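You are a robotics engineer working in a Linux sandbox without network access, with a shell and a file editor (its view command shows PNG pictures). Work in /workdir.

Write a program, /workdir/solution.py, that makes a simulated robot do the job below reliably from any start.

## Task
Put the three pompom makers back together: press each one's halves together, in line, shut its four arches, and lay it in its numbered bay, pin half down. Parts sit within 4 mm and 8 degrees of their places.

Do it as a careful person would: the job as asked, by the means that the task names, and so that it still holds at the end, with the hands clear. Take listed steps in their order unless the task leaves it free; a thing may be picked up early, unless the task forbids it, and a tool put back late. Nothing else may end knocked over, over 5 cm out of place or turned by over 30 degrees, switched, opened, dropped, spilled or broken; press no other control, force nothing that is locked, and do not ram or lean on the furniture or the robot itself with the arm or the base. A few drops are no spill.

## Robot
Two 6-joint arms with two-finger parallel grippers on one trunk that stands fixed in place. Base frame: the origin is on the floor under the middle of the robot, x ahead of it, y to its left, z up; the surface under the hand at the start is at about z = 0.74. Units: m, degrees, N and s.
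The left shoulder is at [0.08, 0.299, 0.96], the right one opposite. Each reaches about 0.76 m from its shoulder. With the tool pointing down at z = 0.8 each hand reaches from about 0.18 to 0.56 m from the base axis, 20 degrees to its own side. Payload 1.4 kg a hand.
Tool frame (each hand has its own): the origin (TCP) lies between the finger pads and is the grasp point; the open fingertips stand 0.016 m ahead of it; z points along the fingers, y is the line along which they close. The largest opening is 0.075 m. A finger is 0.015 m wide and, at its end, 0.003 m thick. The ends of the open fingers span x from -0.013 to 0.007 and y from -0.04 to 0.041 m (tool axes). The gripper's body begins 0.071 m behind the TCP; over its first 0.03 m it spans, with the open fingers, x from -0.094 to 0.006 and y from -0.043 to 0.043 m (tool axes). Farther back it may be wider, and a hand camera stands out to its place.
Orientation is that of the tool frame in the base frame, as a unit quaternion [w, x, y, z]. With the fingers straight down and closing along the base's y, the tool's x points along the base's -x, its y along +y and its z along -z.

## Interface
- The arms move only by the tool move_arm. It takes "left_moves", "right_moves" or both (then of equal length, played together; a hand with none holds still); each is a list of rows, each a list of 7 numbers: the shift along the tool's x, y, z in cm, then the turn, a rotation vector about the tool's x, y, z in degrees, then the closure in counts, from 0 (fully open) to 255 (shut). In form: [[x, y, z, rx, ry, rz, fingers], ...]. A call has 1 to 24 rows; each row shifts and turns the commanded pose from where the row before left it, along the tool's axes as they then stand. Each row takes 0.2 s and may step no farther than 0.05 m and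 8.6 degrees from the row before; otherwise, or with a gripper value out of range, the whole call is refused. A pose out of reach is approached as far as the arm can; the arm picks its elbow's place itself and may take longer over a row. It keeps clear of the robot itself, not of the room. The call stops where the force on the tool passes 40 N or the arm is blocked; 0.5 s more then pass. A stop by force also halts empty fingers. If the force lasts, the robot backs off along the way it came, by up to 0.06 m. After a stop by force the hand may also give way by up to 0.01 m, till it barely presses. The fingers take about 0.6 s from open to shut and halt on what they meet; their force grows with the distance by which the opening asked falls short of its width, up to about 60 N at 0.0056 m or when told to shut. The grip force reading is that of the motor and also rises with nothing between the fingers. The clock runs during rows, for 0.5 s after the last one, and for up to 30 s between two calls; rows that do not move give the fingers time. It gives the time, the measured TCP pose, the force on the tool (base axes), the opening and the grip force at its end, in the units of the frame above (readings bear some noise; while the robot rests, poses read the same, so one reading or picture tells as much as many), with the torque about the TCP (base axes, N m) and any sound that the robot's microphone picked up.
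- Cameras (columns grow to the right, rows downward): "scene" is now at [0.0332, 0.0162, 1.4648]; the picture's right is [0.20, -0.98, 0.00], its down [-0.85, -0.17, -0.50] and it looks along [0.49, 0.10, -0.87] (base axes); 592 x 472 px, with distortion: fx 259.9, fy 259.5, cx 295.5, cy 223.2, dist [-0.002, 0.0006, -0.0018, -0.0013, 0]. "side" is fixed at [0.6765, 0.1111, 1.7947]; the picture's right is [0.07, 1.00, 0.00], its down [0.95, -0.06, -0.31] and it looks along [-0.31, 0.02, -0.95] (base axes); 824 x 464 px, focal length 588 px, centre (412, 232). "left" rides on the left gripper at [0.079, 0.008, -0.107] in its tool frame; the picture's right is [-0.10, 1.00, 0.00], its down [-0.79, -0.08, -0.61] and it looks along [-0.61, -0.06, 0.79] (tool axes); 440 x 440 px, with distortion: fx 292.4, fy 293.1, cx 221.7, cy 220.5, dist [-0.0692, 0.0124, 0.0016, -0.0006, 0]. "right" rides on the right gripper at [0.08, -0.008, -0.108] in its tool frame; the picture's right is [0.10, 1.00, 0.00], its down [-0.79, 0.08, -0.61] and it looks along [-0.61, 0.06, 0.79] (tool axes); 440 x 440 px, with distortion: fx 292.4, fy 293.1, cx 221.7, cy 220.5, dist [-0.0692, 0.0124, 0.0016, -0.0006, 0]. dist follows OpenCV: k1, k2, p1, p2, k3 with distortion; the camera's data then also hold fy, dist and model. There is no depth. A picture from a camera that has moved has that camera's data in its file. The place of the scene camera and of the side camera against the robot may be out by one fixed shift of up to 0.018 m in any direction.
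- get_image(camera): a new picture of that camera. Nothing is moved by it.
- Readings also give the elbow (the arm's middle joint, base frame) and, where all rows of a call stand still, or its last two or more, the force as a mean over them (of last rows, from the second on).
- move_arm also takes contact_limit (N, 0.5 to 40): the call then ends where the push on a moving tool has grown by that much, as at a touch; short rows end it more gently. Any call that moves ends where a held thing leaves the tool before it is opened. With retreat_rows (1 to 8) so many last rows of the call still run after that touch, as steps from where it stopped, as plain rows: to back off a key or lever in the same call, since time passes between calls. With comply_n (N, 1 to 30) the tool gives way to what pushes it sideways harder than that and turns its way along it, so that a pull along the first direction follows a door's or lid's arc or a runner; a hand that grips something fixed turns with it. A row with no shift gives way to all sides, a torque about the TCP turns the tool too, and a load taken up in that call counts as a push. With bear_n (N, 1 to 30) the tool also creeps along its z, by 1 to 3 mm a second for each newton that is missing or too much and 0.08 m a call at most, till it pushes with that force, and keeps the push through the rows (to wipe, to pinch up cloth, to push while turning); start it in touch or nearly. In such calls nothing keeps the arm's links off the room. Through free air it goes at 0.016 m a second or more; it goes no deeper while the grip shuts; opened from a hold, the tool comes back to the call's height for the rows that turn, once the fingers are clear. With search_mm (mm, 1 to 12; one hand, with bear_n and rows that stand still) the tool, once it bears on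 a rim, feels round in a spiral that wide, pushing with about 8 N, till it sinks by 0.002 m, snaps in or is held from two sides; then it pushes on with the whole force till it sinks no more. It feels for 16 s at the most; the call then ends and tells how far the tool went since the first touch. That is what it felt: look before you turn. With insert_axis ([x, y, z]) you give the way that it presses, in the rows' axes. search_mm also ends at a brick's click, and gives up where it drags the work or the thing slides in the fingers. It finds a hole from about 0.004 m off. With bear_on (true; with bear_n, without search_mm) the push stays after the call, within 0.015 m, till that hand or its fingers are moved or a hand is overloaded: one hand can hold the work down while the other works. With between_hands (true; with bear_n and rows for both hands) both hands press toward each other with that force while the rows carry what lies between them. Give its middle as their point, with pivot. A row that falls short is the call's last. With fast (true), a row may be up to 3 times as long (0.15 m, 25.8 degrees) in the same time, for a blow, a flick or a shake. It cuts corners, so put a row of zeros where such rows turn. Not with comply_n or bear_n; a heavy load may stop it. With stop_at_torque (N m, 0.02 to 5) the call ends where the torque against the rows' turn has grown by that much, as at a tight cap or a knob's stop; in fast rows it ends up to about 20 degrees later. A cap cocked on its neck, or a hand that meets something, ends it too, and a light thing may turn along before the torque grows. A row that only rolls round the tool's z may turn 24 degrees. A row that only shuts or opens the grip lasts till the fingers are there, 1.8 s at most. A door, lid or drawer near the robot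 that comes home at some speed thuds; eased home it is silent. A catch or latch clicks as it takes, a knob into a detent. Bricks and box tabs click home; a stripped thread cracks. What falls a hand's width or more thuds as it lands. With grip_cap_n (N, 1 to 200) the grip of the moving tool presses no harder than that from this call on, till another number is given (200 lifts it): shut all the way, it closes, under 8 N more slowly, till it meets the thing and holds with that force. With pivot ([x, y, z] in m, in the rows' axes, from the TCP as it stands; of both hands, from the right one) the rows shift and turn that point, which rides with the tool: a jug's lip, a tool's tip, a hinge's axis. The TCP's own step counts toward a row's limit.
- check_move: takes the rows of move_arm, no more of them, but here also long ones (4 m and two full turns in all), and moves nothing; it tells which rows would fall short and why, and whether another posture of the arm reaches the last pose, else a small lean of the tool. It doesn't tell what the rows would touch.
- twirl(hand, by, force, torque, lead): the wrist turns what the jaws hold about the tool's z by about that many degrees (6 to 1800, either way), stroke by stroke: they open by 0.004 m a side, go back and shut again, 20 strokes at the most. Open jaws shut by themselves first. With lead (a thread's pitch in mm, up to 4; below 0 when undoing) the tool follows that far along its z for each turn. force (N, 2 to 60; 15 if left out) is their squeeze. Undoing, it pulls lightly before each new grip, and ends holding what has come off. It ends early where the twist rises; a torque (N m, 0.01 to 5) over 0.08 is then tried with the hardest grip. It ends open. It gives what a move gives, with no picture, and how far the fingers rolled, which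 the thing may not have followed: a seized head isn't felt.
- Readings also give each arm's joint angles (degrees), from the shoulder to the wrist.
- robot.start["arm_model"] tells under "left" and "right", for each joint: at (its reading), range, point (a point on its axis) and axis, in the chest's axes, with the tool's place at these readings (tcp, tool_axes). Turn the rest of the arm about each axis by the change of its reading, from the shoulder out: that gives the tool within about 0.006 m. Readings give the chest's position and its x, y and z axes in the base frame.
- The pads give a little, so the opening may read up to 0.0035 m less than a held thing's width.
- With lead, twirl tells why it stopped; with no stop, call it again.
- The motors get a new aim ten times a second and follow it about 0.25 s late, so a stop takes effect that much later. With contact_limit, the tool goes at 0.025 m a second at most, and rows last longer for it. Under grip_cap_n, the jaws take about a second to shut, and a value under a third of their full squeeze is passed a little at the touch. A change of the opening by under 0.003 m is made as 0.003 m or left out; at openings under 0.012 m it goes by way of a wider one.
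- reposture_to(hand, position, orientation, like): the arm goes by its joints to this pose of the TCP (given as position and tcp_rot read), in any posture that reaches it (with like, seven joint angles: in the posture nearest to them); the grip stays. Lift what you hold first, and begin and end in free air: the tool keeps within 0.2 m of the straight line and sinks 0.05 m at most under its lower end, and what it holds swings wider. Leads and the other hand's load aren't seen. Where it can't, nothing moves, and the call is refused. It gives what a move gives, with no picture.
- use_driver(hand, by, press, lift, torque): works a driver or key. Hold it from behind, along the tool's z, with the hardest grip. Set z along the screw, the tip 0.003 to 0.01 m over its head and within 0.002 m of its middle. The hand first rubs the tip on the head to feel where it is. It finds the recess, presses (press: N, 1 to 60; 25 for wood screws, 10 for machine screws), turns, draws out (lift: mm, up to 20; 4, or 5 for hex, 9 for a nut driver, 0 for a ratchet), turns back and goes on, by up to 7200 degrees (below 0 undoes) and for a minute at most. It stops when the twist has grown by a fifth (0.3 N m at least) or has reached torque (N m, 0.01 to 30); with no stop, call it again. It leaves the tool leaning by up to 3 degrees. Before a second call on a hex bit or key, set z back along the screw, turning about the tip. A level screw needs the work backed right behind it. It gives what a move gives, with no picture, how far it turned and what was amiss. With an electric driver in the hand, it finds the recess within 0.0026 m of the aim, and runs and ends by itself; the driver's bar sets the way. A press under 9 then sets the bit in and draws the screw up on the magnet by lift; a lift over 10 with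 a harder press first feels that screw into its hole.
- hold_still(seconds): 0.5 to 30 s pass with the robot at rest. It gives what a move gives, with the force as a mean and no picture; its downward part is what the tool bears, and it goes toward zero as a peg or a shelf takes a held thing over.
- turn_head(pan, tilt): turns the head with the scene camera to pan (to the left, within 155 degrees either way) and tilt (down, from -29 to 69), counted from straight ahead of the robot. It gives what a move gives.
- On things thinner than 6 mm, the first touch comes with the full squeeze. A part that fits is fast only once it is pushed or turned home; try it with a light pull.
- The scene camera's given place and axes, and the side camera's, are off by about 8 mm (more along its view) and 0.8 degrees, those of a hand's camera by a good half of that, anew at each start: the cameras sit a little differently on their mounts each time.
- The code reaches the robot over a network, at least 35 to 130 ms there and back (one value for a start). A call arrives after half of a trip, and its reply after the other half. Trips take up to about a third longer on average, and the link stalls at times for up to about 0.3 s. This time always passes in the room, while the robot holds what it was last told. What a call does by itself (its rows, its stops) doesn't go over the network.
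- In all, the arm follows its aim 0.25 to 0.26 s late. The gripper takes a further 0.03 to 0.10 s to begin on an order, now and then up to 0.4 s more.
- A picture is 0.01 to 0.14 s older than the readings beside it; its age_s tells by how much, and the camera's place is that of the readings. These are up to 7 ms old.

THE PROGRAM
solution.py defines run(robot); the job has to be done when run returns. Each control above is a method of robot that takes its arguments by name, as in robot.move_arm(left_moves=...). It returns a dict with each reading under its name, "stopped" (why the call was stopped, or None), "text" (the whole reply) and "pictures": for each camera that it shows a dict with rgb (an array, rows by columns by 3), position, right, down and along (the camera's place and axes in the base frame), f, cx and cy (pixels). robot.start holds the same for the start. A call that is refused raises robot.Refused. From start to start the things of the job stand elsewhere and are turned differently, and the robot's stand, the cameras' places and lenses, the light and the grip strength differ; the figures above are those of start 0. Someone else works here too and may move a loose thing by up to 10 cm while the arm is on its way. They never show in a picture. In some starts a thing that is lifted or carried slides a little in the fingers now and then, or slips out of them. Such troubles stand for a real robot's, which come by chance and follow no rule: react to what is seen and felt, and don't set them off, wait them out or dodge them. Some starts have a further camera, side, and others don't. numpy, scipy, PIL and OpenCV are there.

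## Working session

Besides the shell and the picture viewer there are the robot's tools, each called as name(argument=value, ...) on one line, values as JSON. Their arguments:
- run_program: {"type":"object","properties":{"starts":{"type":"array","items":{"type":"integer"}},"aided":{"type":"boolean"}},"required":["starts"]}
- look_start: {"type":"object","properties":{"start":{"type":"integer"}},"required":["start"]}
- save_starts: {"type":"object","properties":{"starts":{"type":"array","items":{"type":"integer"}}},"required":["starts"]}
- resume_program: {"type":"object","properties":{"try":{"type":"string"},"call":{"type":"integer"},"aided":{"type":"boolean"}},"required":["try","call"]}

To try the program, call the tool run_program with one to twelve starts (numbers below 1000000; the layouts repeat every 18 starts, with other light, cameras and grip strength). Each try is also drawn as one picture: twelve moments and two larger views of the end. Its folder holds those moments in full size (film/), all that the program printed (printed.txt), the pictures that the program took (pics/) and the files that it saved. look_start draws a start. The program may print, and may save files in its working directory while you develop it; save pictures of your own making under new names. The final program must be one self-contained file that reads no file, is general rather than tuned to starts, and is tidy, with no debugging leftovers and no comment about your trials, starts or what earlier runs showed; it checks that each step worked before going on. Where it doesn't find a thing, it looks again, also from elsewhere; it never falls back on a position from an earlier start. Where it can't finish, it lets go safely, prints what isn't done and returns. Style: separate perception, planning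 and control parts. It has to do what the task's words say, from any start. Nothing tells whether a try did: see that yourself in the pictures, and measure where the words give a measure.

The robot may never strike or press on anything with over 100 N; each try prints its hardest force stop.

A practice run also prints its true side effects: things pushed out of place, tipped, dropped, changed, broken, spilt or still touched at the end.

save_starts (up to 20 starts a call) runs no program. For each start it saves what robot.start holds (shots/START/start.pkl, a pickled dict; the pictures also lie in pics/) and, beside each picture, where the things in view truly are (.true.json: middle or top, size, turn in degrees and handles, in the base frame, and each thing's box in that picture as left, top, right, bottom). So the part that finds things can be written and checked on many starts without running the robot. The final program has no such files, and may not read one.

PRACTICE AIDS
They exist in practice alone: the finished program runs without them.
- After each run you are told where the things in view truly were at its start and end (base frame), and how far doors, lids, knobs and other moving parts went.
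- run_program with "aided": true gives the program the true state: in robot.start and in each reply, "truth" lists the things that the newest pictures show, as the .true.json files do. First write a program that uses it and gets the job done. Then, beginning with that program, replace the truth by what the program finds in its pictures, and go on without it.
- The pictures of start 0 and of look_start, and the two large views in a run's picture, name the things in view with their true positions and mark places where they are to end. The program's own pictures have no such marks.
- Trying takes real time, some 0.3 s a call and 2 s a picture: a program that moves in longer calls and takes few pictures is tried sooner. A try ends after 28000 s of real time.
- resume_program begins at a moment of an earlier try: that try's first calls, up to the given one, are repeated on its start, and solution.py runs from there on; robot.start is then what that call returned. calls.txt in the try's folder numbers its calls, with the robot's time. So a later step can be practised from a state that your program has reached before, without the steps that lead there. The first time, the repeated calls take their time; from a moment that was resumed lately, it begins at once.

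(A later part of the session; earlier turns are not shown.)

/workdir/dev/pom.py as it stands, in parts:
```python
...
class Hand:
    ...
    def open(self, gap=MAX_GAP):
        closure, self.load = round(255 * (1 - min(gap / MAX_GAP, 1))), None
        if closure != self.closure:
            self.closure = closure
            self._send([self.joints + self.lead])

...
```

```bash
cd /workdir && cut -c1-260 runs/020_start0/log.txt | head -120
```

```text
#2 t=3  fingers l 0.95[10.3 3.8 -6.9 | -0.3 -0.2 -0.0]
#5 t=10  fingers r 0.95[-0.6 -1.5 1.7 | 0.0 0.2 -0.3]
#7 t=12  board (436.0,68.0,0.0 yaw 0.0 tilt 0.0) [0.436, 0.07, 0.744]
#9 t=16  holder False (1.0s) 0.72[9.9 3.4 9.1 | -2.4 0.1 5.1] False False
#14 t=27  holder True (0.9s) 0.88[13.3 1.8 -22.5 | 0.6 6.4 1.5] ('(538.0,69.3,0.0 yaw 1.9 tilt 0.2)', 'err [7.98 2.31 0.03] 2 tt0') True
#16 t=32 SURVEY (7.0s) 20 fits [0.72, 0.89, 0.73, 0.7, 0.5, 0.48, 0.71, 0.81, 0.61, 0.55, 0.51, 0.51, 0.95, 0.84, 0.72, 0.9, 0.83, 0.94, 0.94, 0.87]
#16 t=32     H (538.0,69.3,0.0 yaw 1.9 tilt 0.2) [] lm err [7.98 2.31 0.03] 2 tt0
#16 t=32     p38 (362.8,-237.2,12.7 yaw 96.8 tilt 3.4) [169. 173.] lm err [ -23.21 -440.19   -3.31] 89 tt0
#16 t=32     s38 (708.9,-67.7,6.8 yaw 125.1 tilt 1.5) [167. 171.] -- err [362.92 164.28   6.78] 27 tt0
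#16 t=32     p48 (437.8,504.2,14.4 yaw 46.9 tilt 0.8) [169. 170.] lm err [-3.23  6.25 -1.63] -0 tt0
#16 t=32     s48 (345.4,7.0,0.3 yaw 98.4 tilt 0.1) [170. 168.] lm err [13.36 -1.02  0.31] 1 tt0
#16 t=32     p58 (444.1,350.0,17.0 yaw -1.5 tilt 0.4) [168. 170.] lm err [-5.92  6.04  0.99] -0 tt0
#16 t=32     s58 (491.3,-173.5,0.7 yaw 138.5 tilt 0.1) [170. 171.] lm 
#16 t=32 BENCH 38 (0.4s) 1.7 (362.8,-237.2,12.7 yaw -83.2 tilt 0.0) ()
#16 t=32 BENCH 48 (0.5s) 1.9 (361.0,143.0,16.0 yaw -70.0 tilt 0.0) ()
#16 t=32 BENCH 58 (0.3s) 3.2 (361.0,68.0,16.0 yaw -70.0 tilt 0.0) ((48, 'socket'),)
#16 t=32 JOINED 38 FAILED (1.5s) [ -40. -435.  -16.  -90.]
#16 t=32 !!! Looking again, because no way was found to carry the 38 mm socket half.
#22 t=53  holder False (1.0s) 0.61[-0.4 4.2 18.2 | 0.7 0.4 1.2] ('(538.0,69.3,0.0 yaw 1.9 tilt 0.2)', 'err [7.98 2.31 0.03] 2 tt0') True
#27 t=65  holder True (0.9s) 0.89[-5.3 -1.0 0.5 | 0.1 0.3 1.3] ('(541.0,69.7,0.2 yaw 0.7 tilt 0.3)', 'err [11.02  2.66  0.2 ] 1 tt0') True
#29 t=70 SURVEY (6.9s) 22 fits [0.72, 0.88, 0.91, 0.73, 0.97, 0.89, 0.78, 0.78, 0.49, 0.48, 0.48, 0.42, 0.94, 0.82, 0.76, 0.92, 0.94, 0.82, 0.82, 0.95, 0.94, 0.86]
#29 t=70     H (541.0,69.7,0.2 yaw 0.7 tilt 0.3) [] lm err [11.02  2.66  0.2 ] 1 tt0
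#29 t=70     p38 (384.1,201.6,13.5 yaw 7.8 tilt 1.0) [172. 168.] lm err [-1.87 -1.44 -2.5 ] -0 tt0
#29 t=70     s38 (358.3,-237.4,0.5 yaw 97.7 tilt 0.9) [166. 171.] lm err [12.27 -5.39  0.51] -0 tt0
#29 t=70     p48 (433.6,505.4,15.8 yaw 47.2 tilt 0.3) [169. 170.] lm err [-7.4   7.35 -0.18] 0 tt0
#29 t=70     s48 (343.2,6.5,0.6 yaw 97.5 tilt 0.2) [170. 168.] lm err [11.18 -1.54  0.58] 0 tt0
#29 t=70     p58 (441.5,351.3,17.5 yaw -1.1 tilt 0.6) [168. 170.] lm err [-8.55  7.28  1.49] -0 tt0
#29 t=70     s58 (489.4,-175.0,0.1 yaw 137.6 tilt 0.2) [170. 171.] lm err [12.4  -4.98  0.1 ] -0 tt0
#29 t=70 BENCH 38 (0.3s) 2.7 (386.0,218.0,16.0 yaw -70.0 tilt 0.0) ()
#29 t=70 BENCH 48 (0.2s) 3.2 (361.0,43.0,16.0 yaw -70.0 tilt 0.0) ((48, 'socket'),)
#29 t=70 BENCH 58 (0.4s) 3.7 (361.0,43.0,16.0 yaw -85.0 tilt 0.0) ((48, 'socket'),)
#29 t=70 ROUTE p38 (0.1s) left cost 0.2 pitch 0 head -40 True (384.1,201.6,13.5 yaw 7.8 tilt 1.0) -> (386.0,218.0,16.0 yaw -70.0 tilt 0.0)
#32 t=84  locate l p38 (1.4s) 0.96[-3.2 2.2 5.2 | -1.0 0.3 0.1] ; 0.95[-3.2 2.2 5.2 | -1.0 0.2 0.1] -> (383.1,201.7,16.0 yaw 8.8 tilt 0.4) [172. 168.] lm err [-2.88 -1.27  0.02] 1 tt0
#34 t=87  locate l p38 (1.4s) 0.95[0.6 0.9 -0.9 | -0.5 0.1 0.1] -> (382.7,203.2,15.6 yaw 9.0 tilt 0.5) [172. 168.] lm err [-3.28  0.18 -0.44] 1 tt0
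#38 t=93  shut l gap 7.9
#40 t=95  load l p38 (1.2s) 0.91[-0.6 0.1 -0.3 | -0.2 -0.0 0.2] gap 7.9 err [-4.07  0.88  1.05] 1 tt0
#42 t=99  load l p38 (1.7s) 0.94[-0.2 -0.1 -0.0 | 0.2 0.0 -0.1] gap 7.9 err [-2.4   0.89  1.05] 1 tt0
#48 t=107  locate l p38 (1.1s) 0.96[0.3 -0.7 1.7 | 0.1 -0.1 0.3] -> (386.3,217.2,16.6 yaw -69.9 tilt 0.1) [171. 168.] lm err [-2.66 -0.45  0.63] 1 tt0
#48 t=107 ROUTE s38 (0.9s) left cost 4.1 pitch 35 head -165 True (358.3,-237.4,0.5 yaw 97.7 tilt 0.9) -> (386.3,217.2,16.6 yaw 110.1 tilt 0.0)
#51 t=115  locate l s38 (1.3s) 0.63[-13.6 -11.4 0.4 | -0.8 -3.8 2.3] ; 0.64[-13.6 -11.3 0.4 | -0.7 -4.0 2.3] -> (350.6,-240.6,-0.6 yaw 100.5 tilt 2.7) [163. 169.] lm err [ 4.6  -8.57 -0.6 ] 3 tt0
#53 t=117  locate l s38 FAILED (1.2s) 0.34[0.4 0.5 2.0 | -1.1 1.6 -0.4] -> (350.6,-240.6,-0.6 yaw 100.5 tilt 2.7) [163. 169.] lm err [ 4.6  -8.57 -0.6 ] 3 tt0
#53 t=117 JOINED 38 FAILED (9.3s) [ -43.   -449.67  -16.    -11.  ]
#53 t=117 !!! Looking again, because the 38 mm socket half is not where it was.
#59 t=131  holder False (0.9s) 0.76[14.8 3.1 -0.3 | -1.0 0.7 1.8] ('(541.0,69.7,0.2 yaw 0.7 tilt 0.3)', 'err [11.02  2.66  0.2 ] 1 tt0') True
#64 t=142  holder True (0.9s) 0.89[-3.3 0.0 -0.4 | -0.1 0.4 2.3] ('(525.2,70.2,-0.1 yaw 2.3 tilt 0.4)', 'err [-4.83  3.16 -0.09] 2 tt0') True
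#66 t=147 SURVEY (6.1s) 20 fits [0.74, 0.88, 0.96, 0.81, 0.9, 0.72, 0.79, 0.72, 0.6, 0.6, 0.33, 0.31, 0.94, 0.8, 0.76, 0.91, 0.94, 0.86, 0.84, 0.92]
#66 t=147     H (525.2,70.2,-0.1 yaw 2.3 tilt 0.4) [] lm err [-4.83  3.16 -0.09] 2 tt0
#66 t=147     s38 (350.7,-236.4,0.0 yaw 99.4 tilt 0.7) [166. 171.] lm err [ 4.73 -4.39  0.02] 1 tt0
#66 t=147     p48 (438.8,506.6,16.0 yaw 47.7 tilt 0.4) [169. 169.] lm err [-2.23  8.6   0.05] 1 tt0
#66 t=147     s48 (332.5,4.5,0.3 yaw 98.6 tilt 0.4) [170. 168.] lm err [ 0.55 -3.49  0.27] 2 tt0
#66 t=147     p58 (448.5,352.7,16.2 yaw -0.6 tilt 0.3) [168. 170.] lm err [-1.49  8.68  0.24] 0 tt0
#66 t=147     s58 (481.3,-170.2,-0.6 yaw 138.4 tilt 1.6) [169. 170.] lm err [ 4.27 -0.23 -0.59] 0 tt0
#66 t=147     p38 (387.1,220.0,16.7 yaw -70.7 tilt 1.1) [172. 168.] lm err [-1.91  2.35  0.71] 0 tt0
#66 t=147 BENCH 38 (0.3s) 2.8 (361.0,218.0,16.0 yaw -70.0 tilt 0.0) ()
#66 t=147 BENCH 48 (0.5s) 3.6 (361.0,118.0,16.0 yaw -70.0 tilt 0.0) ((38, 'pin'),)
#66 t=147 BENCH 58 (0.6s) 4.2 (423.5,-232.0,16.0 yaw -55.0 tilt 0.0) ((38, 'socket'),)
#66 t=147 ROUTE p38 (0.1s) left cost 0.0 pitch 0 head 20 True (387.1,220.0,16.7 yaw -70.7 tilt 1.1) -> (361.0,218.0,16.0 yaw -70.0 tilt 0.0)
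#69 t=162  locate l p38 (1.3s) 0.96[1.6 1.4 -1.0 | -0.2 0.8 -0.2] ; 0.96[1.6 1.4 -1.0 | -0.2 0.8 -0.2] -> (388.3,221.4,16.0 yaw -70.8 tilt 0.3) [172. 168.] lm err [-0.71  3.75 -0.03] 0 tt0
#71 t=164  locate l p38 (1.0s) 0.95[0.3 0.6 -0.9 | 0.1 -0.1 0.3] -> (387.9,222.0,15.5 yaw -70.5 tilt 0.3) [172. 168.] lm err [-1.07  4.34 -0.5 ] 1 tt0
#76 t=173  shut l gap 7.9
#78 t=175  load l p38 (1.3s) 0.93[0.7 0.5 0.2 | 0.4 -0.3 -0.5] gap 7.9 err [-1.55  4.38  1.49] 0 tt0
#80 t=177  load l p38 (1.6s) 0.93[0.0 0.0 -0.0 | 0.1 0.1 0.0] gap 7.9 err [-1.71  2.38  1.04] 0 tt1
#86 t=185  locate l p38 (1.0s) 0.96[0.3 0.6 0.7 | 0.2 -0.8 0.4] -> (361.3,218.8,16.3 yaw -69.5 tilt 0.6) [172. 168.] lm err [-1.67  2.78  0.34] 1 tt0
#86 t=185 ROUTE s38 (1.0s) right cost 4.5 pitch 35 head -30 True (350.7,-236.4,0.0 yaw 99.4 tilt 0.7) -> (361.3,218.8,16.3 yaw 110.5 tilt 0.0)
#89 t=196  locate r s38 (1.7s) 0.85[3.7 -0.5 0.2 | 1.0 -3.2 0.4] ; 0.85[3.7 -0.5 0.2 | 1.0 -3.2 0.4] -> (348.0,-236.6,-0.3 yaw 99.4 tilt 0.9) [166. 171.] lm err [ 1.98 -4.61 -0.31] 1 tt0
#91 t=198  locate r s38 (1.3s) 0.80[-0.7 -0.6 0.2 | -0.2 0.7 0.0] -> (347.8,-237.2,-0.1 yaw 99.4 tilt 0.3) [166. 171.] lm err [ 1.79 -5.18 -0.08] 1 tt0
#97 t=206  shut r gap 26.6
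#99 t=207  load r s38 (1.6s) 0.65[-1.2 0.0 -0.2 | -0.2 2.5 -0.1] gap 26.6 err [ 2.53 -6.67  0.02] 1 tt1
#99 t=207 JOINED 38 FAILED (20.8s) [ -19.   -447.67   23.    -12.  ]
#99 t=207 !!! Looking again, because a place is out of reach.
#111 t=230  holder False (0.9s) 0.73[20.3 3.5 -1.2 | -0.7 1.0 5.2] ('(525.2,70.2,-0.1 yaw 2.3 tilt 0.4)', 'err [-4.83  3.16 -0.09] 2 tt0') True
#116 t=241  holder False (1.1s) 0.52[-53.1 -18.8 71.7 | -8.1 3.9 -0.6] ('(525.2,70.2,-0.1 yaw 2.3 tilt 0.4)', 'err [-4.83  3.16 -0.09] 2 tt0') True
#118 t=246 !!! Looking again, because the holder was not found.
#124 t=258  holder True (1.0s) 0.88[-4.3 2.9 0.3 | -0.6 0.0 0.2] ('(529.4,69.3,-0.0 yaw 0.5 tilt 0.5)', 'err [-0.61  2.25 -0.03] 0 tt0') True
#128 t=267  holder True (0.9s) 0.86[-4.5 -2.6 1.0 | -0.0 0.3 1.0] ('(527.8,67.6,0.8 yaw 0.9 tilt 0.3)', 'err [-2.22  0.58  0.82] 1 tt0') True
#130 t=271 SURVEY (4.8s) 12 fits [0.96, 0.78, 0.77, 0.89, 0.94, 0.79, 0.75, 0.92, 0.94, 0.86, 0.82, 0.94]
#130 t=271     H (527.8,67.6,0.8 yaw 0.9 tilt 0.3) [] lm err [-2.22  0.58  0.82] 1 tt0
#130 t=271     p48 (438.2,503.7,15.6 yaw 47.6 tilt 0.5) [169. 169.] lm err [-2.8   5.66 -0.38] 1 tt0
#130 t=271     s48 (332.8,5.8,-0.1 yaw 98.1 tilt 1.0) [170. 168.] lm err [ 0.76 -2.17 -0.13] 1 tt0
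#130 t=271     p58 (447.3,349.5,16.4 yaw -0.8 tilt 0.4) [168. 170.] lm err [-2.66  5.51  0.37] 0 tt0
#130 t=271     s58 (479.6,-172.6,-0.0 yaw 138.1 tilt 0.5) [170. 171.] lm err [ 2.62 -2.64 -0.02] 0 tt0
#130 t=271     p38 (360.9,216.4,16.2 yaw 110.7 tilt 0.6) [167. 171.] lm err [-2.09  0.45  0.22] 1 tt0
#130 t=271     s38 (347.0,-233.9,-0.7 yaw 98.9 tilt 0.8) [166. 171.] lm err [ 4.66 -2.2  -0.66] 1 tt0
#130 t=271 BENCH 38 (0.2s) 1.4 (360.9,216.4,16.2 yaw -69.3 tilt 0.0) ()
#130 t=271 BENCH 48 (0.4s) 3.6 (361.0,93.0,16.0 yaw -70.0 tilt 0.0) ((38, 'pin'),)
#130 t=271 BENCH 58 (0.4s) 4.4 (423.5,-232.0,16.0 yaw -55.0 tilt 0.0) ((38, 'socket'),)
#130 t=271 ROUTE s38 (0.9s) left cost 4.2 pitch 35 head -165 True (347.0,-233.9,-0.7 yaw 98.9 tilt 0.8) -> (360.9,216.4,16.2 yaw 110.7 tilt 0.0)
#134 t=288  locate l s38 FAILED (1.3s) 0.61[-1.5 -4.4 0.7 | -0.3 -2.9 0.4] ; 0.61[-1.6 -4.3 0.7 | -0.3 -2.7 0.3] -> (347.0,-233.9,-0.7 yaw 98.9 tilt 0.8) [166. 171.] lm err [ 4.66 -2.2  -0.66] 1 tt0
#134 t=288 JOINED 38 FAILED (10.3s) [ -20.67 -447.67  -16.    -12.  ]
#134 t=288 !!! Looking again, because the 38 mm socket half is not where it was.
#140 t=300  holder False (1.0s) 0.73[66.3 46.4 -68.5 | 5.8 -8.9 5.2] ('(527.8,67.6,0.8 yaw 0.9 tilt 0.3)', 'err [-2.22  0.58  0.82] 1 tt0') True
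#144 t=311  holder True (0.9s) 0.92[-4.9 0.3 0.4 | -0.1 0.5 0.9] ('(527.6,68.6,0.4 yaw 0.9 tilt 0.5)', 'err [-2.37  1.58  0.43] 1 tt0') True
#146 t=315 SURVEY (4.9s) 12 fits [0.96, 0.77, 0.74, 0.89, 0.95, 0.86, 0.77, 0.93, 0.81, 0.93, 0.94, 0.85]
#146 t=315     H (527.6,68.6,0.4 yaw 0.9 tilt 0.5) [] lm err [-2.37  1.58  0.43] 1 tt0
#146 t=315     p48 (435.8,501.8,16.7 yaw 47.2 tilt 0.3) [168. 170.] lm err [-5.17  3.78  0.73] 0 tt0
#146 t=315     s48 (331.9,5.6,-0.1 yaw 97.8 tilt 0.7) [170. 168.] lm err [-0.15 -2.45 -0.09] 1 tt0
#146 t=315     p58 (446.3,344.6,16.5 yaw -0.8 tilt 0.9) [168. 170.] lm err [-3.71  0.58  0.54] 0 tt0
#146 t=315     s58 (480.3,-170.8,-2.1 yaw 138.5 tilt 0.8) [169. 170.] lm err [ 3.33 -0.8  -2.08] 0 tt0
#146 t=315     p38 (361.1,216.8,14.7 yaw 109.8 tilt 1.0) [168. 172.] lm err [-1.92  0.8  -1.31] -0 tt0
#146 t=315     s38 (344.8,-235.0,0.8 yaw 98.5 tilt 0.8) [165. 171.] lm err [ 2.46 -3.37  0.81] 1 tt0
#146 t=315 BENCH 38 (0.2s) 2.5 (361.1,216.8,14.7 yaw -70.2 tilt 0.0) ()
#146 t=315 BENCH 48 (0.5s) 3.8 (373.5,118.0,16.0 yaw -70.0 tilt 0.0) ((38, 'pin'),)
#146 t=315 BENCH 58 (0.4s) 4.2 (423.5,-207.0,16.0 yaw -55.0 tilt 0.0) ((38, 'socket'),)
#146 t=315 ROUTE s38 (1.0s) right cost 0.3 pitch 10 head 180 False (344.8,-235.0,0.8 yaw 98.5 tilt 0.8) -> (361.0,-172.0,0.0 yaw 150.0 tilt 0.0)
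#149 t=329  locate r s38 (1.1s) 0.90[0.3 -1.1 0.2 | 0.1 -1.7 -0.1] ; 0.90[0.3 -1.1 0.2 | 0.1 -1.7 -0.1] -> (344.6,-235.2,0.5 yaw 98.4 tilt 1.0) [166. 171.] lm err [ 2.29 -3.57  0.5 ] 0 tt0
#151 t=331  locate r s38 (1.0s) 0.88[-0.6 1.4 -0.1 | 0.1 0.2 0.3] -> (344.3,-234.0,0.3 yaw 98.6 tilt 0.7) [166. 171.] lm err [ 2.01 -2.28  0.27] 1 tt0
#156 t=339  shut r gap 26.6
#158 t=340  load r s38 (1.3s) 0.84[-0.3 -0.4 -0.2 | -0.2 0.0 0.1] gap 26.6 err [ 1.79 -2.72  0.07] 1 tt0
#160 t=344  load r s38 (1.6s) 0.82[-0.0 1.1 -3.9 | 3.3 3.2 0.9] gap 26.6 err [-0.13 -1.54 -3.64] 2 tt1
#166 t=351  locate r s38 (1.0s) 0.89[-0.5 -2.7 -2.0 | -0.1 0.1 -1.1] -> (359.1,-175.5,0.4 yaw 148.9 tilt 0.4) [166. 171.] lm err [ 0.06 -3.5   0.36] -0 tt0
#166 t=351 ROUTE s38 (0.0s) left cost 1.9 pitch 20 head 150 True (359.1,-175.5,0.4 yaw 148.9 tilt 0.4) -> (361.1,216.8,14.7 yaw 109.8 tilt 0.0)
#170 t=364  locate l s38 (1.3s) 0.88[-0.3 3.6 3.5 | -1.0 -0.1 0.4] ; 0.88[-0.3 3.6 3.5 | -1.0 -0.1 0.4] -> (358.5,-172.3,1.1 yaw 149.2 tilt 1.1) [166. 170.] lm err [-0.46 -0.27  1.07] 0 tt0
#172 t=366  locate l s38 (1.0s) 0.86[3.4 1.0 2.2 | 0.1 0.1 0.2] -> (361.2,-171.4,1.8 yaw 149.4 tilt 0.9) [166. 171.] lm err [2.16 0.62 1.84] 0 tt0
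#182 t=378  shut l gap 26.6
#184 t=379  load l s38 (1.1s) 0.82[-1.6 1.1 -2.1 | -0.0 1.1 -0.3] gap 26.6 err [0.65 0.98 0.88] 0 tt1
#186 t=384  locate l p38 (3.0s) 0.92[-1.5 0.4 0.4 | -0.2 2.3 1.3] 0.86[0.0 0.1 -0.1 | 0.3 -0.3 0.2] ; 0.92[-1.4 0.5 0.4 | -0.2 2.5 1.3] 0.86[0.0 0.1 -0.1 | 0.3 -0.3 0.2] -> (360.1,217.0,15.5 yaw 111.0 tilt 1.8) [168. 170.] lm err [-2.92  1.05 -0.52] 1 tt0
#188 t=389  over (1.8s) 0.89[0.3 0.2 0.4 | 0.7 -0.6 -0.5] 0.85[0.1 -0.1 0.1 | 0.0 0.1 0.1] [0.89, 0.85] rel [1.1 -0.6 17.1 | -0.1 -0.3 0.6] true [ 1.   -0.67 17.    0.  ]
#191 t=392  over (1.9s) 0.90[-0.3 -0.3 0.6 | 0.1 -0.0 -0.1] 0.85[0.1 -0.2 0.1 | 0.0 0.1 0.1] [0.9, 0.85] rel [0.8 0.5 13.9 | 0.0 -0.7 0.7] true [ 1.    0.67 14.    0.  ]
#193 t=394  over (2.1s) 0.89[-0.1 -0.4 0.6 | 0.2 0.0 0.0] 0.85[0.1 -0.2 0.1 | 0.0 0.1 0.1] [0.89, 0.85] rel [-0.3 0.2 12.2 | -0.2 -0.8 0.6] true [ 0. -0. 12.  0.]
#194 t=398  lowered (18.2s) (360.5,215.9,16.4 yaw 110.9 tilt 1.0) (360.0,216.5,15.5 yaw 110.5 tilt 0.0) [-0.7, 0.0, 6.2] ''
```

```bash
cd /workdir && cut -c1-260 runs/020_start0/log.txt | tail -n +121 | grep -v "^#[0-9]* t=[0-9]*     "
```

```text
#195 t=399  bear l 18 (2.2s) [1.1, -0.5, 16.4] (359.8,217.4,14.6 yaw 111.0 tilt 0.8) ''
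#196 t=401    heard  snap
#196 t=401  bear l 24 (2.3s) [0.8, 0.7, 21.5] (357.5,217.8,12.4 yaw 111.0 tilt 0.5) ' snap'
#198 t=403  load l s38 (2.1s) 0.83[0.0 -0.1 0.0 | 0.2 0.4 0.1] ; 0.80[0.2 0.3 0.2 | 0.8 -0.1 -0.4] gap 26.6 err [-2.55  0.84  0.14] 0 tt0
#200 t=406  over FAILED (2.7s) 0.37[-2.6 -8.5 0.3 | -0.5 0.0 -0.3] 0.83[0.0 0.1 -0.0 | 0.1 -0.0 0.0] [0.35, 0.83] rel False true [0.   0.33 1.   1.  ]
#200 t=406  lowered FAILED (5.0s) (359.6,215.4,30.4 yaw 110.2 tilt 0.2) (360.0,216.5,15.5 yaw 110.5 tilt 0.0) [-1.8, 0.3, 1.6] ''
#200 t=406 JOINED 38 FAILED (94.8s) [0.   0.33 1.   1.  ]
#200 t=406 !!! Looking again, because the 38 mm socket half is not over the 38 mm pin half.
#213 t=439  holder True (1.0s) 0.86[-3.5 2.7 -0.6 | -0.4 -0.0 0.3] ('(528.3,68.7,-0.4 yaw 0.3 tilt 0.4)', 'err [-1.7   1.69 -0.4 ] 0 tt0') True
#218 t=451  holder True (0.9s) 0.89[-8.0 -0.1 0.3 | -0.2 0.5 0.5] ('(527.8,68.1,0.2 yaw 0.5 tilt 0.5)', 'err [-2.16  1.15  0.23] 0 tt0') True
#220 t=457 SURVEY (6.2s) 20 fits [0.54, 0.51, 0.79, 0.69, 0.41, 0.47, 0.48, 0.53, 0.8, 0.78, 0.54, 0.51, 0.95, 0.81, 0.75, 0.91, 0.82, 0.93, 0.93, 0.86]
#220 t=457 BENCH 38 (0.4s) 2.4 (361.0,-232.0,16.0 yaw -70.0 tilt 0.0) ()
#220 t=457 BENCH 48 (0.6s) 2.3 (361.0,93.0,16.0 yaw -70.0 tilt 0.0) ()
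#220 t=457 BENCH 58 (0.3s) 3.6 (411.0,-232.0,16.0 yaw -70.0 tilt 0.0) ()
#220 t=457 ROUTE p48 (0.0s) left cost 0.2 pitch 0 head -100 True (436.8,498.0,13.9 yaw 47.0 tilt 0.7) -> (361.0,93.0,16.0 yaw 110.0 tilt 0.0)
#223 t=472  locate l p48 (1.3s) 0.90[0.8 0.4 1.0 | 0.5 -0.2 -0.5] 0.74[10.1 -8.1 -41.2 | -7.3 10.4 7.1] -> (437.6,498.4,14.9 yaw 46.5 tilt 0.1) [169. 170.] lm err [-3.4   0.42 -1.1 ] -0 tt0
#225 t=474  locate l p48 (1.4s) 0.87[-0.5 -0.7 -0.2 | -0.2 0.0 -0.2] 0.64[-1.3 6.8 1.0 | 1.8 5.5 3.8] -> (437.1,497.8,14.7 yaw 46.3 tilt 0.3) [169. 170.] lm err [-3.92 -0.24 -1.29] -1 tt0
#231 t=484  shut l gap 7.9
#233 t=486  load l p48 (1.1s) 0.85[0.5 0.4 0.1 | 0.3 0.9 -0.1] gap 7.9 err [-3.23 -0.71  0.59] -1 tt1
#235 t=492  load l p48 (1.1s) 0.85[0.1 -0.0 0.0 | 0.1 0.8 0.2] gap 7.9 err [-3.15  1.85  0.29] 0 tt1
#241 t=500  locate l p48 (1.2s) 0.90[0.9 0.3 1.4 | -0.1 0.0 0.1] -> (361.6,93.7,16.8 yaw 110.2 tilt 0.1) [169. 170.] lm err [-2.75  0.71  0.82] 0 tt0
#241 t=500 ROUTE s48 (0.0s) left cost 0.5 pitch 10 head 180 True (332.1,6.4,0.0 yaw 97.3 tilt 0.5) -> (361.6,93.7,16.8 yaw 110.2 tilt 0.0)
#243 t=505  locate l s48 (1.3s) 0.88[-1.5 1.5 0.9 | 0.4 -0.6 0.3] ; 0.88[-1.5 1.5 0.9 | 0.4 -0.6 0.3] -> (331.0,7.5,0.7 yaw 97.6 tilt 0.3) [169. 167.] lm err [-1.04 -0.49  0.68] 1 tt0
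#245 t=507  locate l s48 (1.4s) 0.85[-0.2 0.8 -1.0 | 0.1 0.1 0.1] -> (331.0,7.9,-0.1 yaw 97.7 tilt 0.3) [169. 168.] lm err [-0.96 -0.13 -0.1 ] 1 tt0
#250 t=514  shut l gap 34.2
#252 t=516  load l s48 (1.3s) 0.79[-0.4 -0.2 -0.2 | -0.1 0.4 -0.3] gap 34.2 err [-0.35 -0.34  0.4 ] 0 tt1
#254 t=519  locate l p48 (2.6s) 0.90[1.7 -0.3 -2.9 | -0.8 0.5 0.2] 0.80[-0.1 -0.0 -0.1 | -0.1 0.3 -0.1] ; 0.90[1.7 -0.3 -2.9 | -0.8 0.5 0.2] 0.80[-0.1 -0.0 -0.1 | -0.1 0.3 -0.1] -> (363.3,93.4,14.4 yaw 110.4 tilt 0.9) [170. 170.] lm err [-1.02  0.42 -1.58] 0 t
#256 t=523  over (2.3s) 0.78[0.5 -2.3 0.8 | -0.2 -0.1 -0.3] 0.78[-0.1 -0.0 0.2 | 0.1 -0.0 -0.1] [0.78, 0.78] rel [-1.0 -0.4 17.3 | -0.1 -0.6 0.2] true [-0.33 -1.33 14.    0.  ]
#259 t=527  over (2.3s) 0.82[-0.9 0.6 0.5 | -0.2 -0.1 0.0] 0.78[-0.0 -0.1 0.1 | 0.0 0.0 -0.0] [0.82, 0.78] rel [0.9 -0.8 13.4 | -0.2 -1.0 0.5] true [ 1.   -1.33 12.    0.  ]
#261 t=529  over (2.2s) 0.80[0.2 0.1 0.5 | -0.2 -0.0 -0.2] 0.79[-0.1 -0.0 0.2 | 0.1 0.0 -0.0] [0.8, 0.79] rel [-0.4 0.0 13.2 | -0.1 -0.8 0.5] true [-0.33 -1.   12.    0.  ]
#262 t=533  lowered (20.5s) (363.3,91.2,16.8 yaw 110.4 tilt 1.0) (363.1,91.8,14.4 yaw 109.9 tilt 0.0) [1.3, 0.0, 4.2] ''
#263 t=534  bear l 18 (2.1s) [-1.3, 1.8, 15.1] (361.5,91.4,14.5 yaw 110.5 tilt 0.6) ''
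#264 t=536    heard  snap
#264 t=536  bear l 24 (2.4s) [0.8, -0.3, 21.3] (360.4,91.4,12.5 yaw 110.4 tilt 0.4) ' snap'
#266 t=538  load l m48 (1.8s) 0.77[-0.1 0.3 0.4 | 0.5 0.2 0.0] ; 0.78[-0.0 0.1 0.2 | 0.5 -0.0 0.0] gap 34.2 err [-0.99  0.1   1.43] 0 tt1
#272 t=546  locate l m48 (1.1s) 0.86[0.4 -0.3 1.4 | 0.2 0.3 -0.1] -> (364.8,90.8,17.0 yaw 109.9 tilt 0.0) [169. 169. 170. 168.] lm err [-0.17  0.85  1.03] 1 tt0
#272 t=546 JOINED 48 (56.4s) [0. 0. 1. 1.]
#273 t=552  shut l gap 0.0
#275 t=557  locate l m48 (1.6s) 0.82[-1.2 0.0 0.2 | -0.2 0.3 -0.7] ; 0.82[-1.2 0.0 0.2 | -0.2 0.3 -0.7] -> (363.7,91.2,16.6 yaw -70.8 tilt 0.3) [170. 168. 168. 170.] lm err [-1.27  1.23  0.63] 0 tt0
#276 t=564  shut r gap 0.0
#279 t=571  locate r m48 (1.7s) 0.84[-0.2 -2.0 0.5 | 0.2 0.2 0.9] ; 0.84[-0.2 -2.0 0.5 | 0.2 0.2 0.9] -> (363.9,89.7,16.6 yaw -69.9 tilt 0.4) [170. 167. 168. 170.] lm err [-1.1  -0.32  0.57] 1 tt0
#283 t=578  bear r 10 (1.3s) [-2.7, -1.5, 9.5] (367.3,79.9,43.9 yaw -175.1 tilt 34.5) ''
#293 t=598  bear l 10 (1.7s) [1.7, 0.2, 7.8] (364.8,101.8,44.6 yaw -175.6 tilt 34.3) ''
#301 t=618  locate r m48 (1.1s) 0.88[-0.5 -2.3 0.1 | -0.1 0.3 1.5] -> (363.6,87.4,16.4 yaw -68.5 tilt 0.3) [-1. 12. -0. 11.] lm err [ 0.88 -2.65  0.43] 1 tt0
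#301 t=618 SHUT 48 (63.2s) [0.0, 11.4, 0.0, 11.0]
#301 t=618 ROUTE m48 (0.1s) left cost 0.9 pitch 20 head 30 True (363.6,87.4,16.4 yaw -68.5 tilt 0.3) -> (536.8,78.2,23.2 yaw 0.5 tilt 0.0)
#306 t=632  locate l m48 (1.4s) 0.86[-0.6 1.7 -0.4 | -0.3 -0.9 -0.1] ; 0.86[-0.6 1.7 -0.4 | -0.3 -0.9 -0.1] -> (363.0,88.9,16.0 yaw -68.6 tilt 0.6) [-0. 10. -0. 11.] lm err [ 0.3  -1.13  0.02] 0 tt0
#308 t=634  locate l m48 (1.0s) 0.85[-1.1 0.5 0.1 | 0.4 0.4 0.2] -> (362.0,89.2,16.1 yaw -68.4 tilt 0.2) [-0. 10. -0. 11.] lm err [-0.62 -0.77  0.15] 1 tt0
#315 t=643  shut l gap 48.6
#318 t=647  shut l gap 48.2
#320 t=649  load l m48 (1.3s) 0.83[-1.1 0.7 0.9 | 0.3 0.0 2.2] gap 48.2 err [-0.33 -0.39  2.04] 1 tt0
#322 t=652  locate l H FAILED (2.9s) 0.70[0.4 0.2 -1.2 | -0.0 0.3 -0.2] 0.84[-0.1 -0.2 -0.1 | -0.4 0.4 -0.1] ; 0.70[0.4 0.2 -1.2 | -0.0 0.3 -0.2] 0.84[-0.1 -0.2 -0.1 | -0.4 0.4 -0.1] -> (527.8,68.1,0.2 yaw 0.5 tilt 0.5) [] lm err [-2.16  1.15  0.23] 0 tt0
#322 t=652 SEATED 48 FAILED (32.9s) None bay [-58.   -31.67  46.  ] -1 tt1 [-0.0, -0.0, -0.0, -0.0] [ 0.   -0.33  1.    1.  ]
#322 t=652 !!! Looking again, because the holder is not where it was.
#334 t=680  holder False (1.2s) 0.53[-40.3 -8.5 62.9 | 1.8 0.3 2.3] ('(527.8,68.1,0.2 yaw 0.5 tilt 0.5)', 'err [-2.16  1.15  0.23] 0 tt0') True
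#339 t=693  holder False (1.0s) 0.74[15.5 -1.4 -1.4 | 0.8 1.0 1.7] ('(527.8,68.1,0.2 yaw 0.5 tilt 0.5)', 'err [-2.16  1.15  0.23] 0 tt0') True
#341 t=699 !!! Looking again, because the holder was not found.
#347 t=708 !!! The 38 mm maker is NOT done.
#347 t=708 !!! The 48 mm maker is NOT done.
#347 t=708 !!! The 58 mm maker is NOT done.
```

View /workdir/runs/020_start0/s016.jpg

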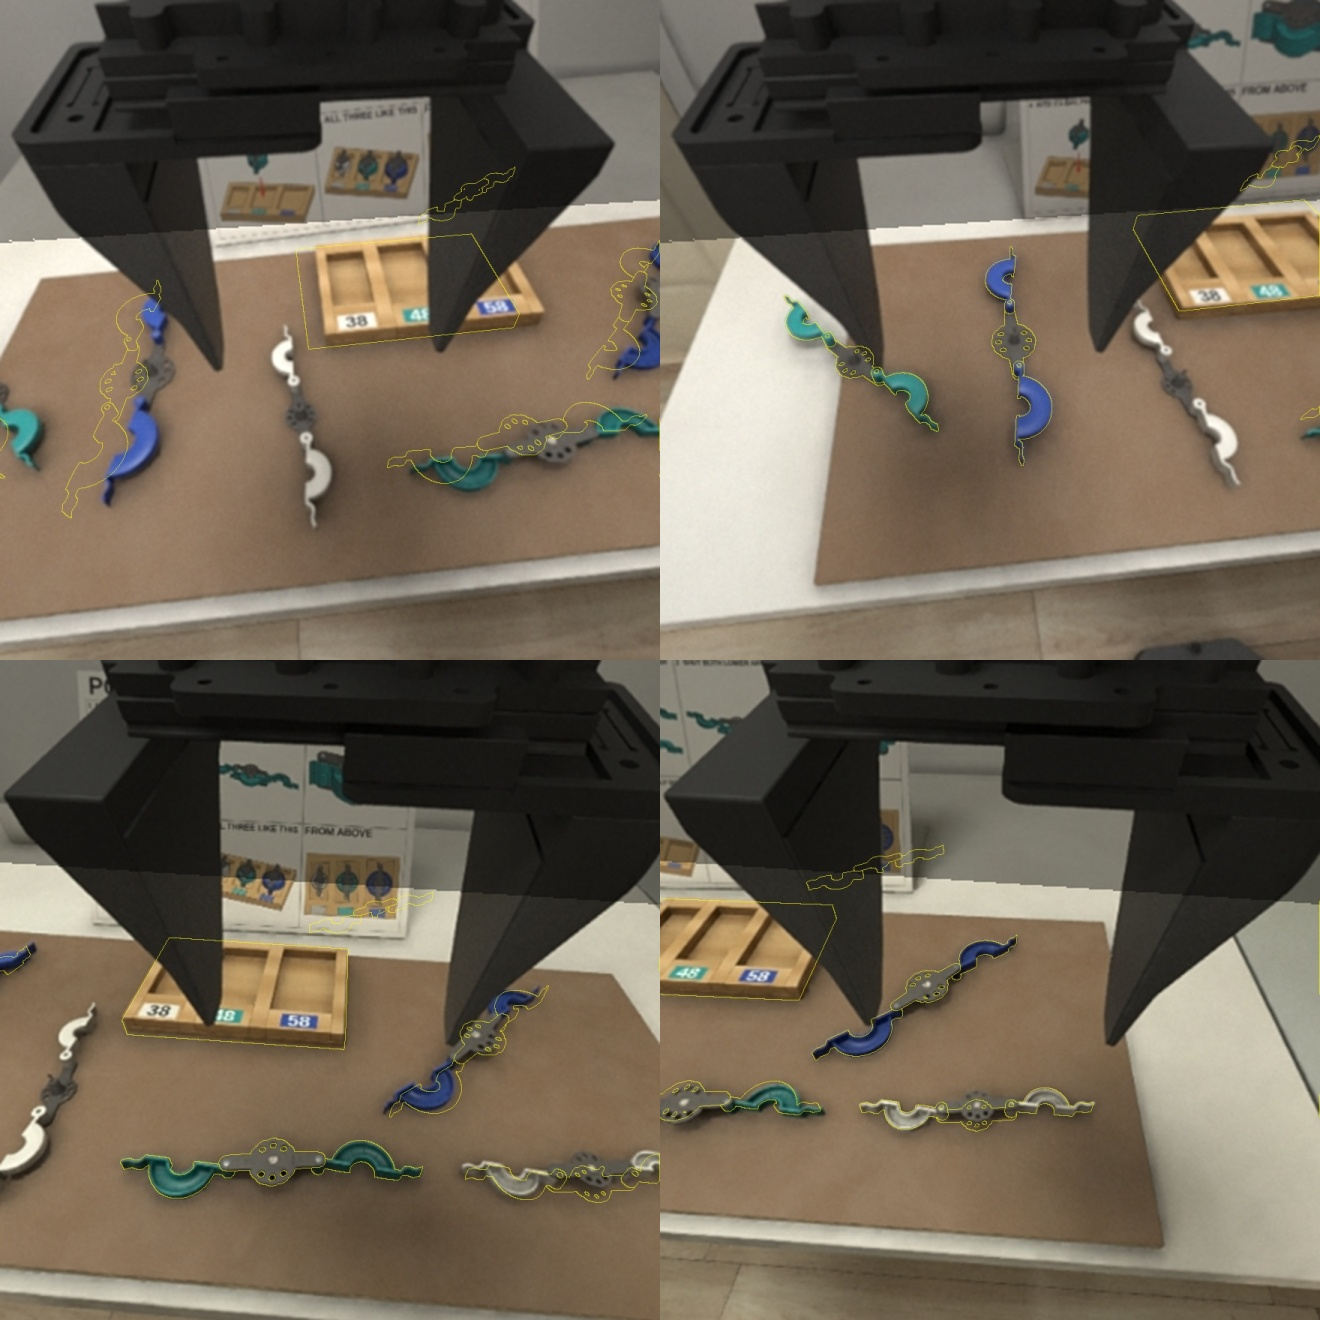

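```bash
cd /workdir/runs/020_start0 && cat ../../dev/mont.py; python ../../dev/mont.py ../../tmp/m.jpg 3 o051.jpg o053.jpg o099.jpg o198.jpg o266.jpg o322.jpg 2>&1 | tail -1; grep -A8 "^#220.*SURVEY" log.txt | cut -c1-200; cat ../016_start0/printed.txt | cut -c1-200
```

```text
import cv2, sys, numpy as np, glob, os
def mont(files,out,cols=3,s=1.5,box=None,flip=False):
    ims=[]
    for f in files:
        im=cv2.imread(f) if isinstance(f,str) else f
        if box: im=im[box[1]:box[3],box[0]:box[2]]
        if flip: im=im[::-1,::-1]
        im=cv2.resize(im,None,fx=s,fy=s,interpolation=cv2.INTER_CUBIC)
        if isinstance(f,str): cv2.putText(im,os.path.basename(f)[:-4],(5,18),0,0.6,(0,255,255),1)
        ims.append(im)
    h=max(i.shape[0] for i in ims); w=max(i.shape[1] for i in ims)
    ims=[np.pad(i,((0,h-i.shape[0]),(0,w-i.shape[1]),(0,0))) for i in ims]
    while len(ims)%cols: ims.append(np.zeros_like(ims[0]))
    cv2.imwrite(out,np.vstack([np.hstack(ims[i:i+cols]) for i in range(0,len(ims),cols)]))
if __name__=='__main__':
    import argparse
    ap=argparse.ArgumentParser(); ap.add_argument('files',nargs='+'); ap.add_argument('-o',default='tmp/m.png'); ap.add_argument('-c',type=int,default=3); ap.add_argument('-s',type=float,default=1.5); ap.add_argument('-b'); ap.add_argument('-f',action='store_true')
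    a=ap.parse_args()
    mont(a.files,a.o,a.c,a.s,list(map(int,a.b.split(','))) if a.b else None,a.f)

#220 t=457 SURVEY (6.2s) 20 fits [0.54, 0.51, 0.79, 0.69, 0.41, 0.47, 0.48, 0.53, 0.8, 0.78, 0.54, 0.51, 0.95, 0.81, 0.75, 0.91, 0.82, 0.93, 0.93, 0.86]
#220 t=457     H (527.8,68.1,0.2 yaw 0.5 tilt 0.5) [] lm err [-2.16  1.15  0.23] 0 tt0
#220 t=457     p48 (436.8,498.0,13.9 yaw 47.0 tilt 0.7) [169. 170.] lm err [-4.23 -0.   -2.08] 0 tt0
#220 t=457     s48 (332.1,6.4,0.0 yaw 97.3 tilt 0.5) [170. 168.] lm err [ 0.07 -1.61  0.02] 0 tt0
#220 t=457     p58 (446.9,346.0,16.1 yaw -0.9 tilt 0.4) [167. 170.] lm err [-3.05  1.97  0.14] 0 tt0
#220 t=457     s58 (479.3,-170.9,-1.3 yaw 138.6 tilt 1.4) [169. 170.] lm err [ 2.26 -0.95 -1.32] 1 tt0
#220 t=457     p38 (424.0,494.8,32.6 yaw 30.1 tilt 3.8) [165. 168.] -- err [ 61.02 668.82  16.58] 61 tt0
#220 t=457     s38 (674.8,208.9,-1.7 yaw 115.2 tilt 1.8) [169. 169.] -- err [311.75 382.92 -18.68] -34 tt0
#220 t=457 BENCH 38 (0.4s) 2.4 (361.0,-232.0,16.0 yaw -70.0 tilt 0.0) ()
121 above [-1.0 -0.8 -0.6 | 0.1 0.3 0.1] [-7.9 -4.7  0.1] H [-0.1 0.0 0.0 | -0.0 0.0 -0.0] [170.0, 169.1, 168.1, 170.2] [0.35, 0.054] 123.0 
123 down [-0.0 0.6 0.6 | 0.0 0.2 0.2] [-1.9 -1.1  1.4] H [-0.1 -0.0 -0.0 | -0.0 -0.0 -0.0] [170.0, 169.1, 168.1, 170.2] [0.35, 0.054] 123.0 
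126 140 [-0.6 2.3 -3.5 | -0.2 0.2 0.0] [ 5.   2.7 -1.5] H [-0.2 0.1 0.0 | -0.0 0.0 0.0] [170.0, 134.3, 168.1, 138.0] [0.35, 0.054] 123.0 
128 80 [1.1 -1.8 -1.9 | 0.3 -0.3 -0.1] [ 4.2  1.  -2.1] H [-0.2 0.1 0.0 | -0.0 0.0 0.0] [170.0, 90.7, 168.1, 97.9] [0.35, 0.054] 123.0 
130 30 [-3.2 -1.0 0.6 | -0.5 0.3 -0.1] [-3.2 -2.7  0.8] H [-0.3 0.1 0.0 | -0.0 0.0 -0.0] [170.0, 30.8, 168.1, 32.9] [0.35, 0.054] 123.0 
132 10 [1.7 -0.1 2.3 | 0.0 -0.4 0.0] [-1.3 -2.2  1.4] H [-0.3 0.2 0.0 | 0.0 -0.0 -0.1] [170.0, 0.0, 168.1, -0.0] [0.35, 0.054] 123.0 
134 0 [-0.4 -7.0 2.5 | -1.1 0.9 -0.3] [-3.5 -5.2  2.6] H [-0.3 0.3 -0.1 | 0.1 0.0 -0.1] [170.0, 0.0, 168.1, -0.0] [0.35, 0.054] 123.0 
136 -6 [-1.9 -10.1 3.0 | -1.4 1.4 -0.5] [-4.5 -6.5  3.6] H [-0.3 0.5 -0.2 | 0.1 0.0 -0.0] [170.0, 0.0, 168.1, -0.0] [0.35, 0.055] 124.0 
138 -12 [-3.6 -13.5 3.4 | -2.0 2.4 -0.7] [-1.7 -6.3  2.8] H [-0.4 1.2 -0.2 | 0.1 0.1 0.1] [170.0, 0.0, 168.1, -0.0] [0.351, 0.055] 124.0 
154 above [-0.2 1.4 -1.9 | 0.2 0.5 -0.0] [0.2 0.8 2.4] H [0.2 0.0 0.1 | 0.0 -0.1 0.1] [170.0, 0.0, 168.1, 0.0] [0.352, 0.056] 124.0 
156 down [-1.4 0.3 5.7 | 0.0 0.4 -0.1] [0.2 0.4 2.2] H [0.2 0.0 0.1 | 0.0 -0.1 0.1] [170.0, 0.0, 168.1, 0.0] [0.352, 0.056] 124.0 
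159 140 [-20.8 -41.4 4.6 | 0.1 0.5 -0.1] [ 0.6 -0.3  4.1] H [0.2 0.0 0.1 | 0.0 -0.1 0.1] [170.0, 0.0, 168.2, 0.0] [0.352, 0.056] 124.0 
161 80 [-2.7 -0.8 -0.7 | 0.3 -0.3 0.4] [-1.8  1.4  1.7] H [0.3 0.1 0.1 | 0.0 -0.1 0.1] [75.0, 0.0, 80.2, 0.0] [0.352, 0.056] 124.0 
163 30 [0.1 0.5 1.2 | 0.1 -0.1 0.3] [-1.6  0.6  2. ] H [0.3 0.2 0.1 | 0.1 -0.1 0.1] [21.6, 0.0, 25.3, 0.0] [0.352, 0.056] 124.0 
165 10 [0.1 0.4 0.9 | 0.2 -0.1 0.2] [-2.4  2.   2. ] H [0.3 0.2 0.1 | 0.1 -0.1 0.1] [-0.0, 0.0, 4.0, 0.0] [0.352, 0.056] 124.0 
167 0 [3.2 2.4 0.2 | -0.0 -0.7 0.5] [-3.1  2.6  3.6] H [0.3 0.2 0.1 | 0.1 -0.1 0.1] [-0.0, 0.0, -0.0, 0.0] [0.352, 0.056] 124.0 
169 -6 [5.4 4.3 0.2 | 0.6 -0.8 0.5] [0.5 2.3 0.9] H [0.2 0.2 0.1 | 0.0 -0.1 0.1] [-0.0, 0.0, -0.0, 0.0] [0.352, 0.056] 124.0 
171 -12 [7.6 5.7 -0.2 | 0.4 -1.1 1.0] [1.1 2.3 1.8] H [-0.1 -0.1 0.1 | -0.0 0.0 0.1] [-0.0, 0.0, -0.0, 0.0] [0.351, 0.056] 124.0 
182 r m agr 0.86 moved [0.9 4.8 1.7 | 0.5 -0.1 0.5] -> (350.0,53.6,17.0 yaw -55.2 tilt 0.4) [-1.  7. -0. -3.] True
[0.0, 0.0, 0.0, 0.0]
== state swept at call 182
```

```bash
cd /workdir/runs/020_start0 && python ../../dev/mont.py -o ../../tmp/m.jpg -c 3 -s 0.6 o051.jpg o053.jpg o099.jpg o198.jpg o266.jpg o322.jpg; python - <<'EOF'
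import re
t=open('calls_full.txt').read()
for m in re.finditer(r'#(\d+) (\w+) (\{.*\}) stopped=(.*)\n((?:(?!#\d).*\n)*)',t):
    n=int(m.group(1))
    if 283<=n<=301:
        d=dict(re.findall(r'^\s*([\w ]+): (.*)$',m.group(5),re.M)); print(n,m.group(3),d.get('left_position'),d.get('left_contact_force'),d.get('right_position'),d.get('right_contact_force'),d.get('heard'))
EOF
```

```text
283 {'right_moves': 4} [0.3641, 0.1328, 0.8497] [0.5, -1.3, -1.2] [0.3679, 0.0712, 0.8002] [-2.7, -1.5, 9.5] None
284 {'left_moves': 4} [0.3083, 0.134, 0.8148] [4.3, 0.6, -2.3] [0.3679, 0.0713, 0.8004] [0.3, -0.1, 8.7] None
285 {'left_moves': 5} [0.3083, 0.1322, 0.781] [-1.4, 2.2, 6.2] [0.3677, 0.0713, 0.8004] [-0.1, -0.8, 9.0] None
286 {'left_moves': 19} [0.4047, 0.124, 0.7714] [0.7, -0.1, 2.0] [0.3677, 0.0713, 0.8004] [-0.2, -0.2, 8.4] None
287 {'left_moves': 5} [0.3984, 0.1039, 0.7728] [4.3, -1.6, -2.2] [0.367, 0.0713, 0.8007] [-0.6, 0.2, 8.6] None
288 {'left_moves': 15} [0.3631, 0.1335, 0.847] [3.3, 0.1, -1.0] [0.3668, 0.0713, 0.8007] [-0.6, -0.5, 7.9] None
289 {'right_moves': 8} [0.363, 0.1336, 0.8469] [3.7, -0.5, -0.7] [0.37, 0.0386, 0.8501] [3.7, 3.1, -0.7] None
290 {'left_moves': 4} [0.3629, 0.097, 0.8171] [-0.8, 0.8, 1.0] [0.3701, 0.0385, 0.85] [2.8, 1.9, -0.7] None
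291 {'left_moves': 1} [0.3639, 0.097, 0.817] [1.1, 0.4, 1.0] [0.3701, 0.0384, 0.8501] [3.8, 2.5, -0.2] None
292 {'left_moves': 6} [0.3652, 0.0973, 0.8013] [0.8, 0.7, 2.5] [0.3701, 0.0383, 0.8501] [2.7, 2.6, -0.5] None
293 {'left_moves': 4} [0.3649, 0.0983, 0.799] [1.7, 0.2, 7.8] [0.3701, 0.0383, 0.8501] [2.7, 2.1, -1.1] None
294 {'right_moves': 4} [0.3651, 0.0987, 0.7989] [-0.3, -0.3, 8.9] [0.4212, 0.037, 0.82] [-4.6, -0.8, 1.4] None
295 {'right_moves': 5} [0.3651, 0.0987, 0.7989] [-0.4, 0.4, 9.9] [0.4215, 0.0372, 0.7778] [-1.5, -0.1, 1.4] None
296 {'right_moves': 19} [0.365, 0.0987, 0.7989] [-0.2, 0.5, 9.2] [0.334, 0.049, 0.7755] [-3.7, -4.3, 1.4] None
297 {'right_moves': 5} [0.3653, 0.0991, 0.7985] [-0.1, 0.8, 10.1] [0.3367, 0.0539, 0.7773] [-7.3, -9.3, 4.4] None
298 {'right_moves': 13} [0.3652, 0.0991, 0.7985] [0.0, 0.6, 8.4] [0.3721, 0.0383, 0.8495] [-5.3, -1.7, -0.3] None
299 {'left_moves': 8} [0.3625, 0.1336, 0.8489] [-0.7, -0.5, -3.2] [0.3725, 0.0384, 0.8498] [-3.9, -1.8, 0.1] None
300 {'left_moves': 23} [0.231, 0.4697, 0.9491] [-3.1, -3.7, -1.9] [0.3727, 0.0385, 0.8498] [-3.6, -0.4, -0.2] None
301 {'camera': 'right'} None None None None None
```

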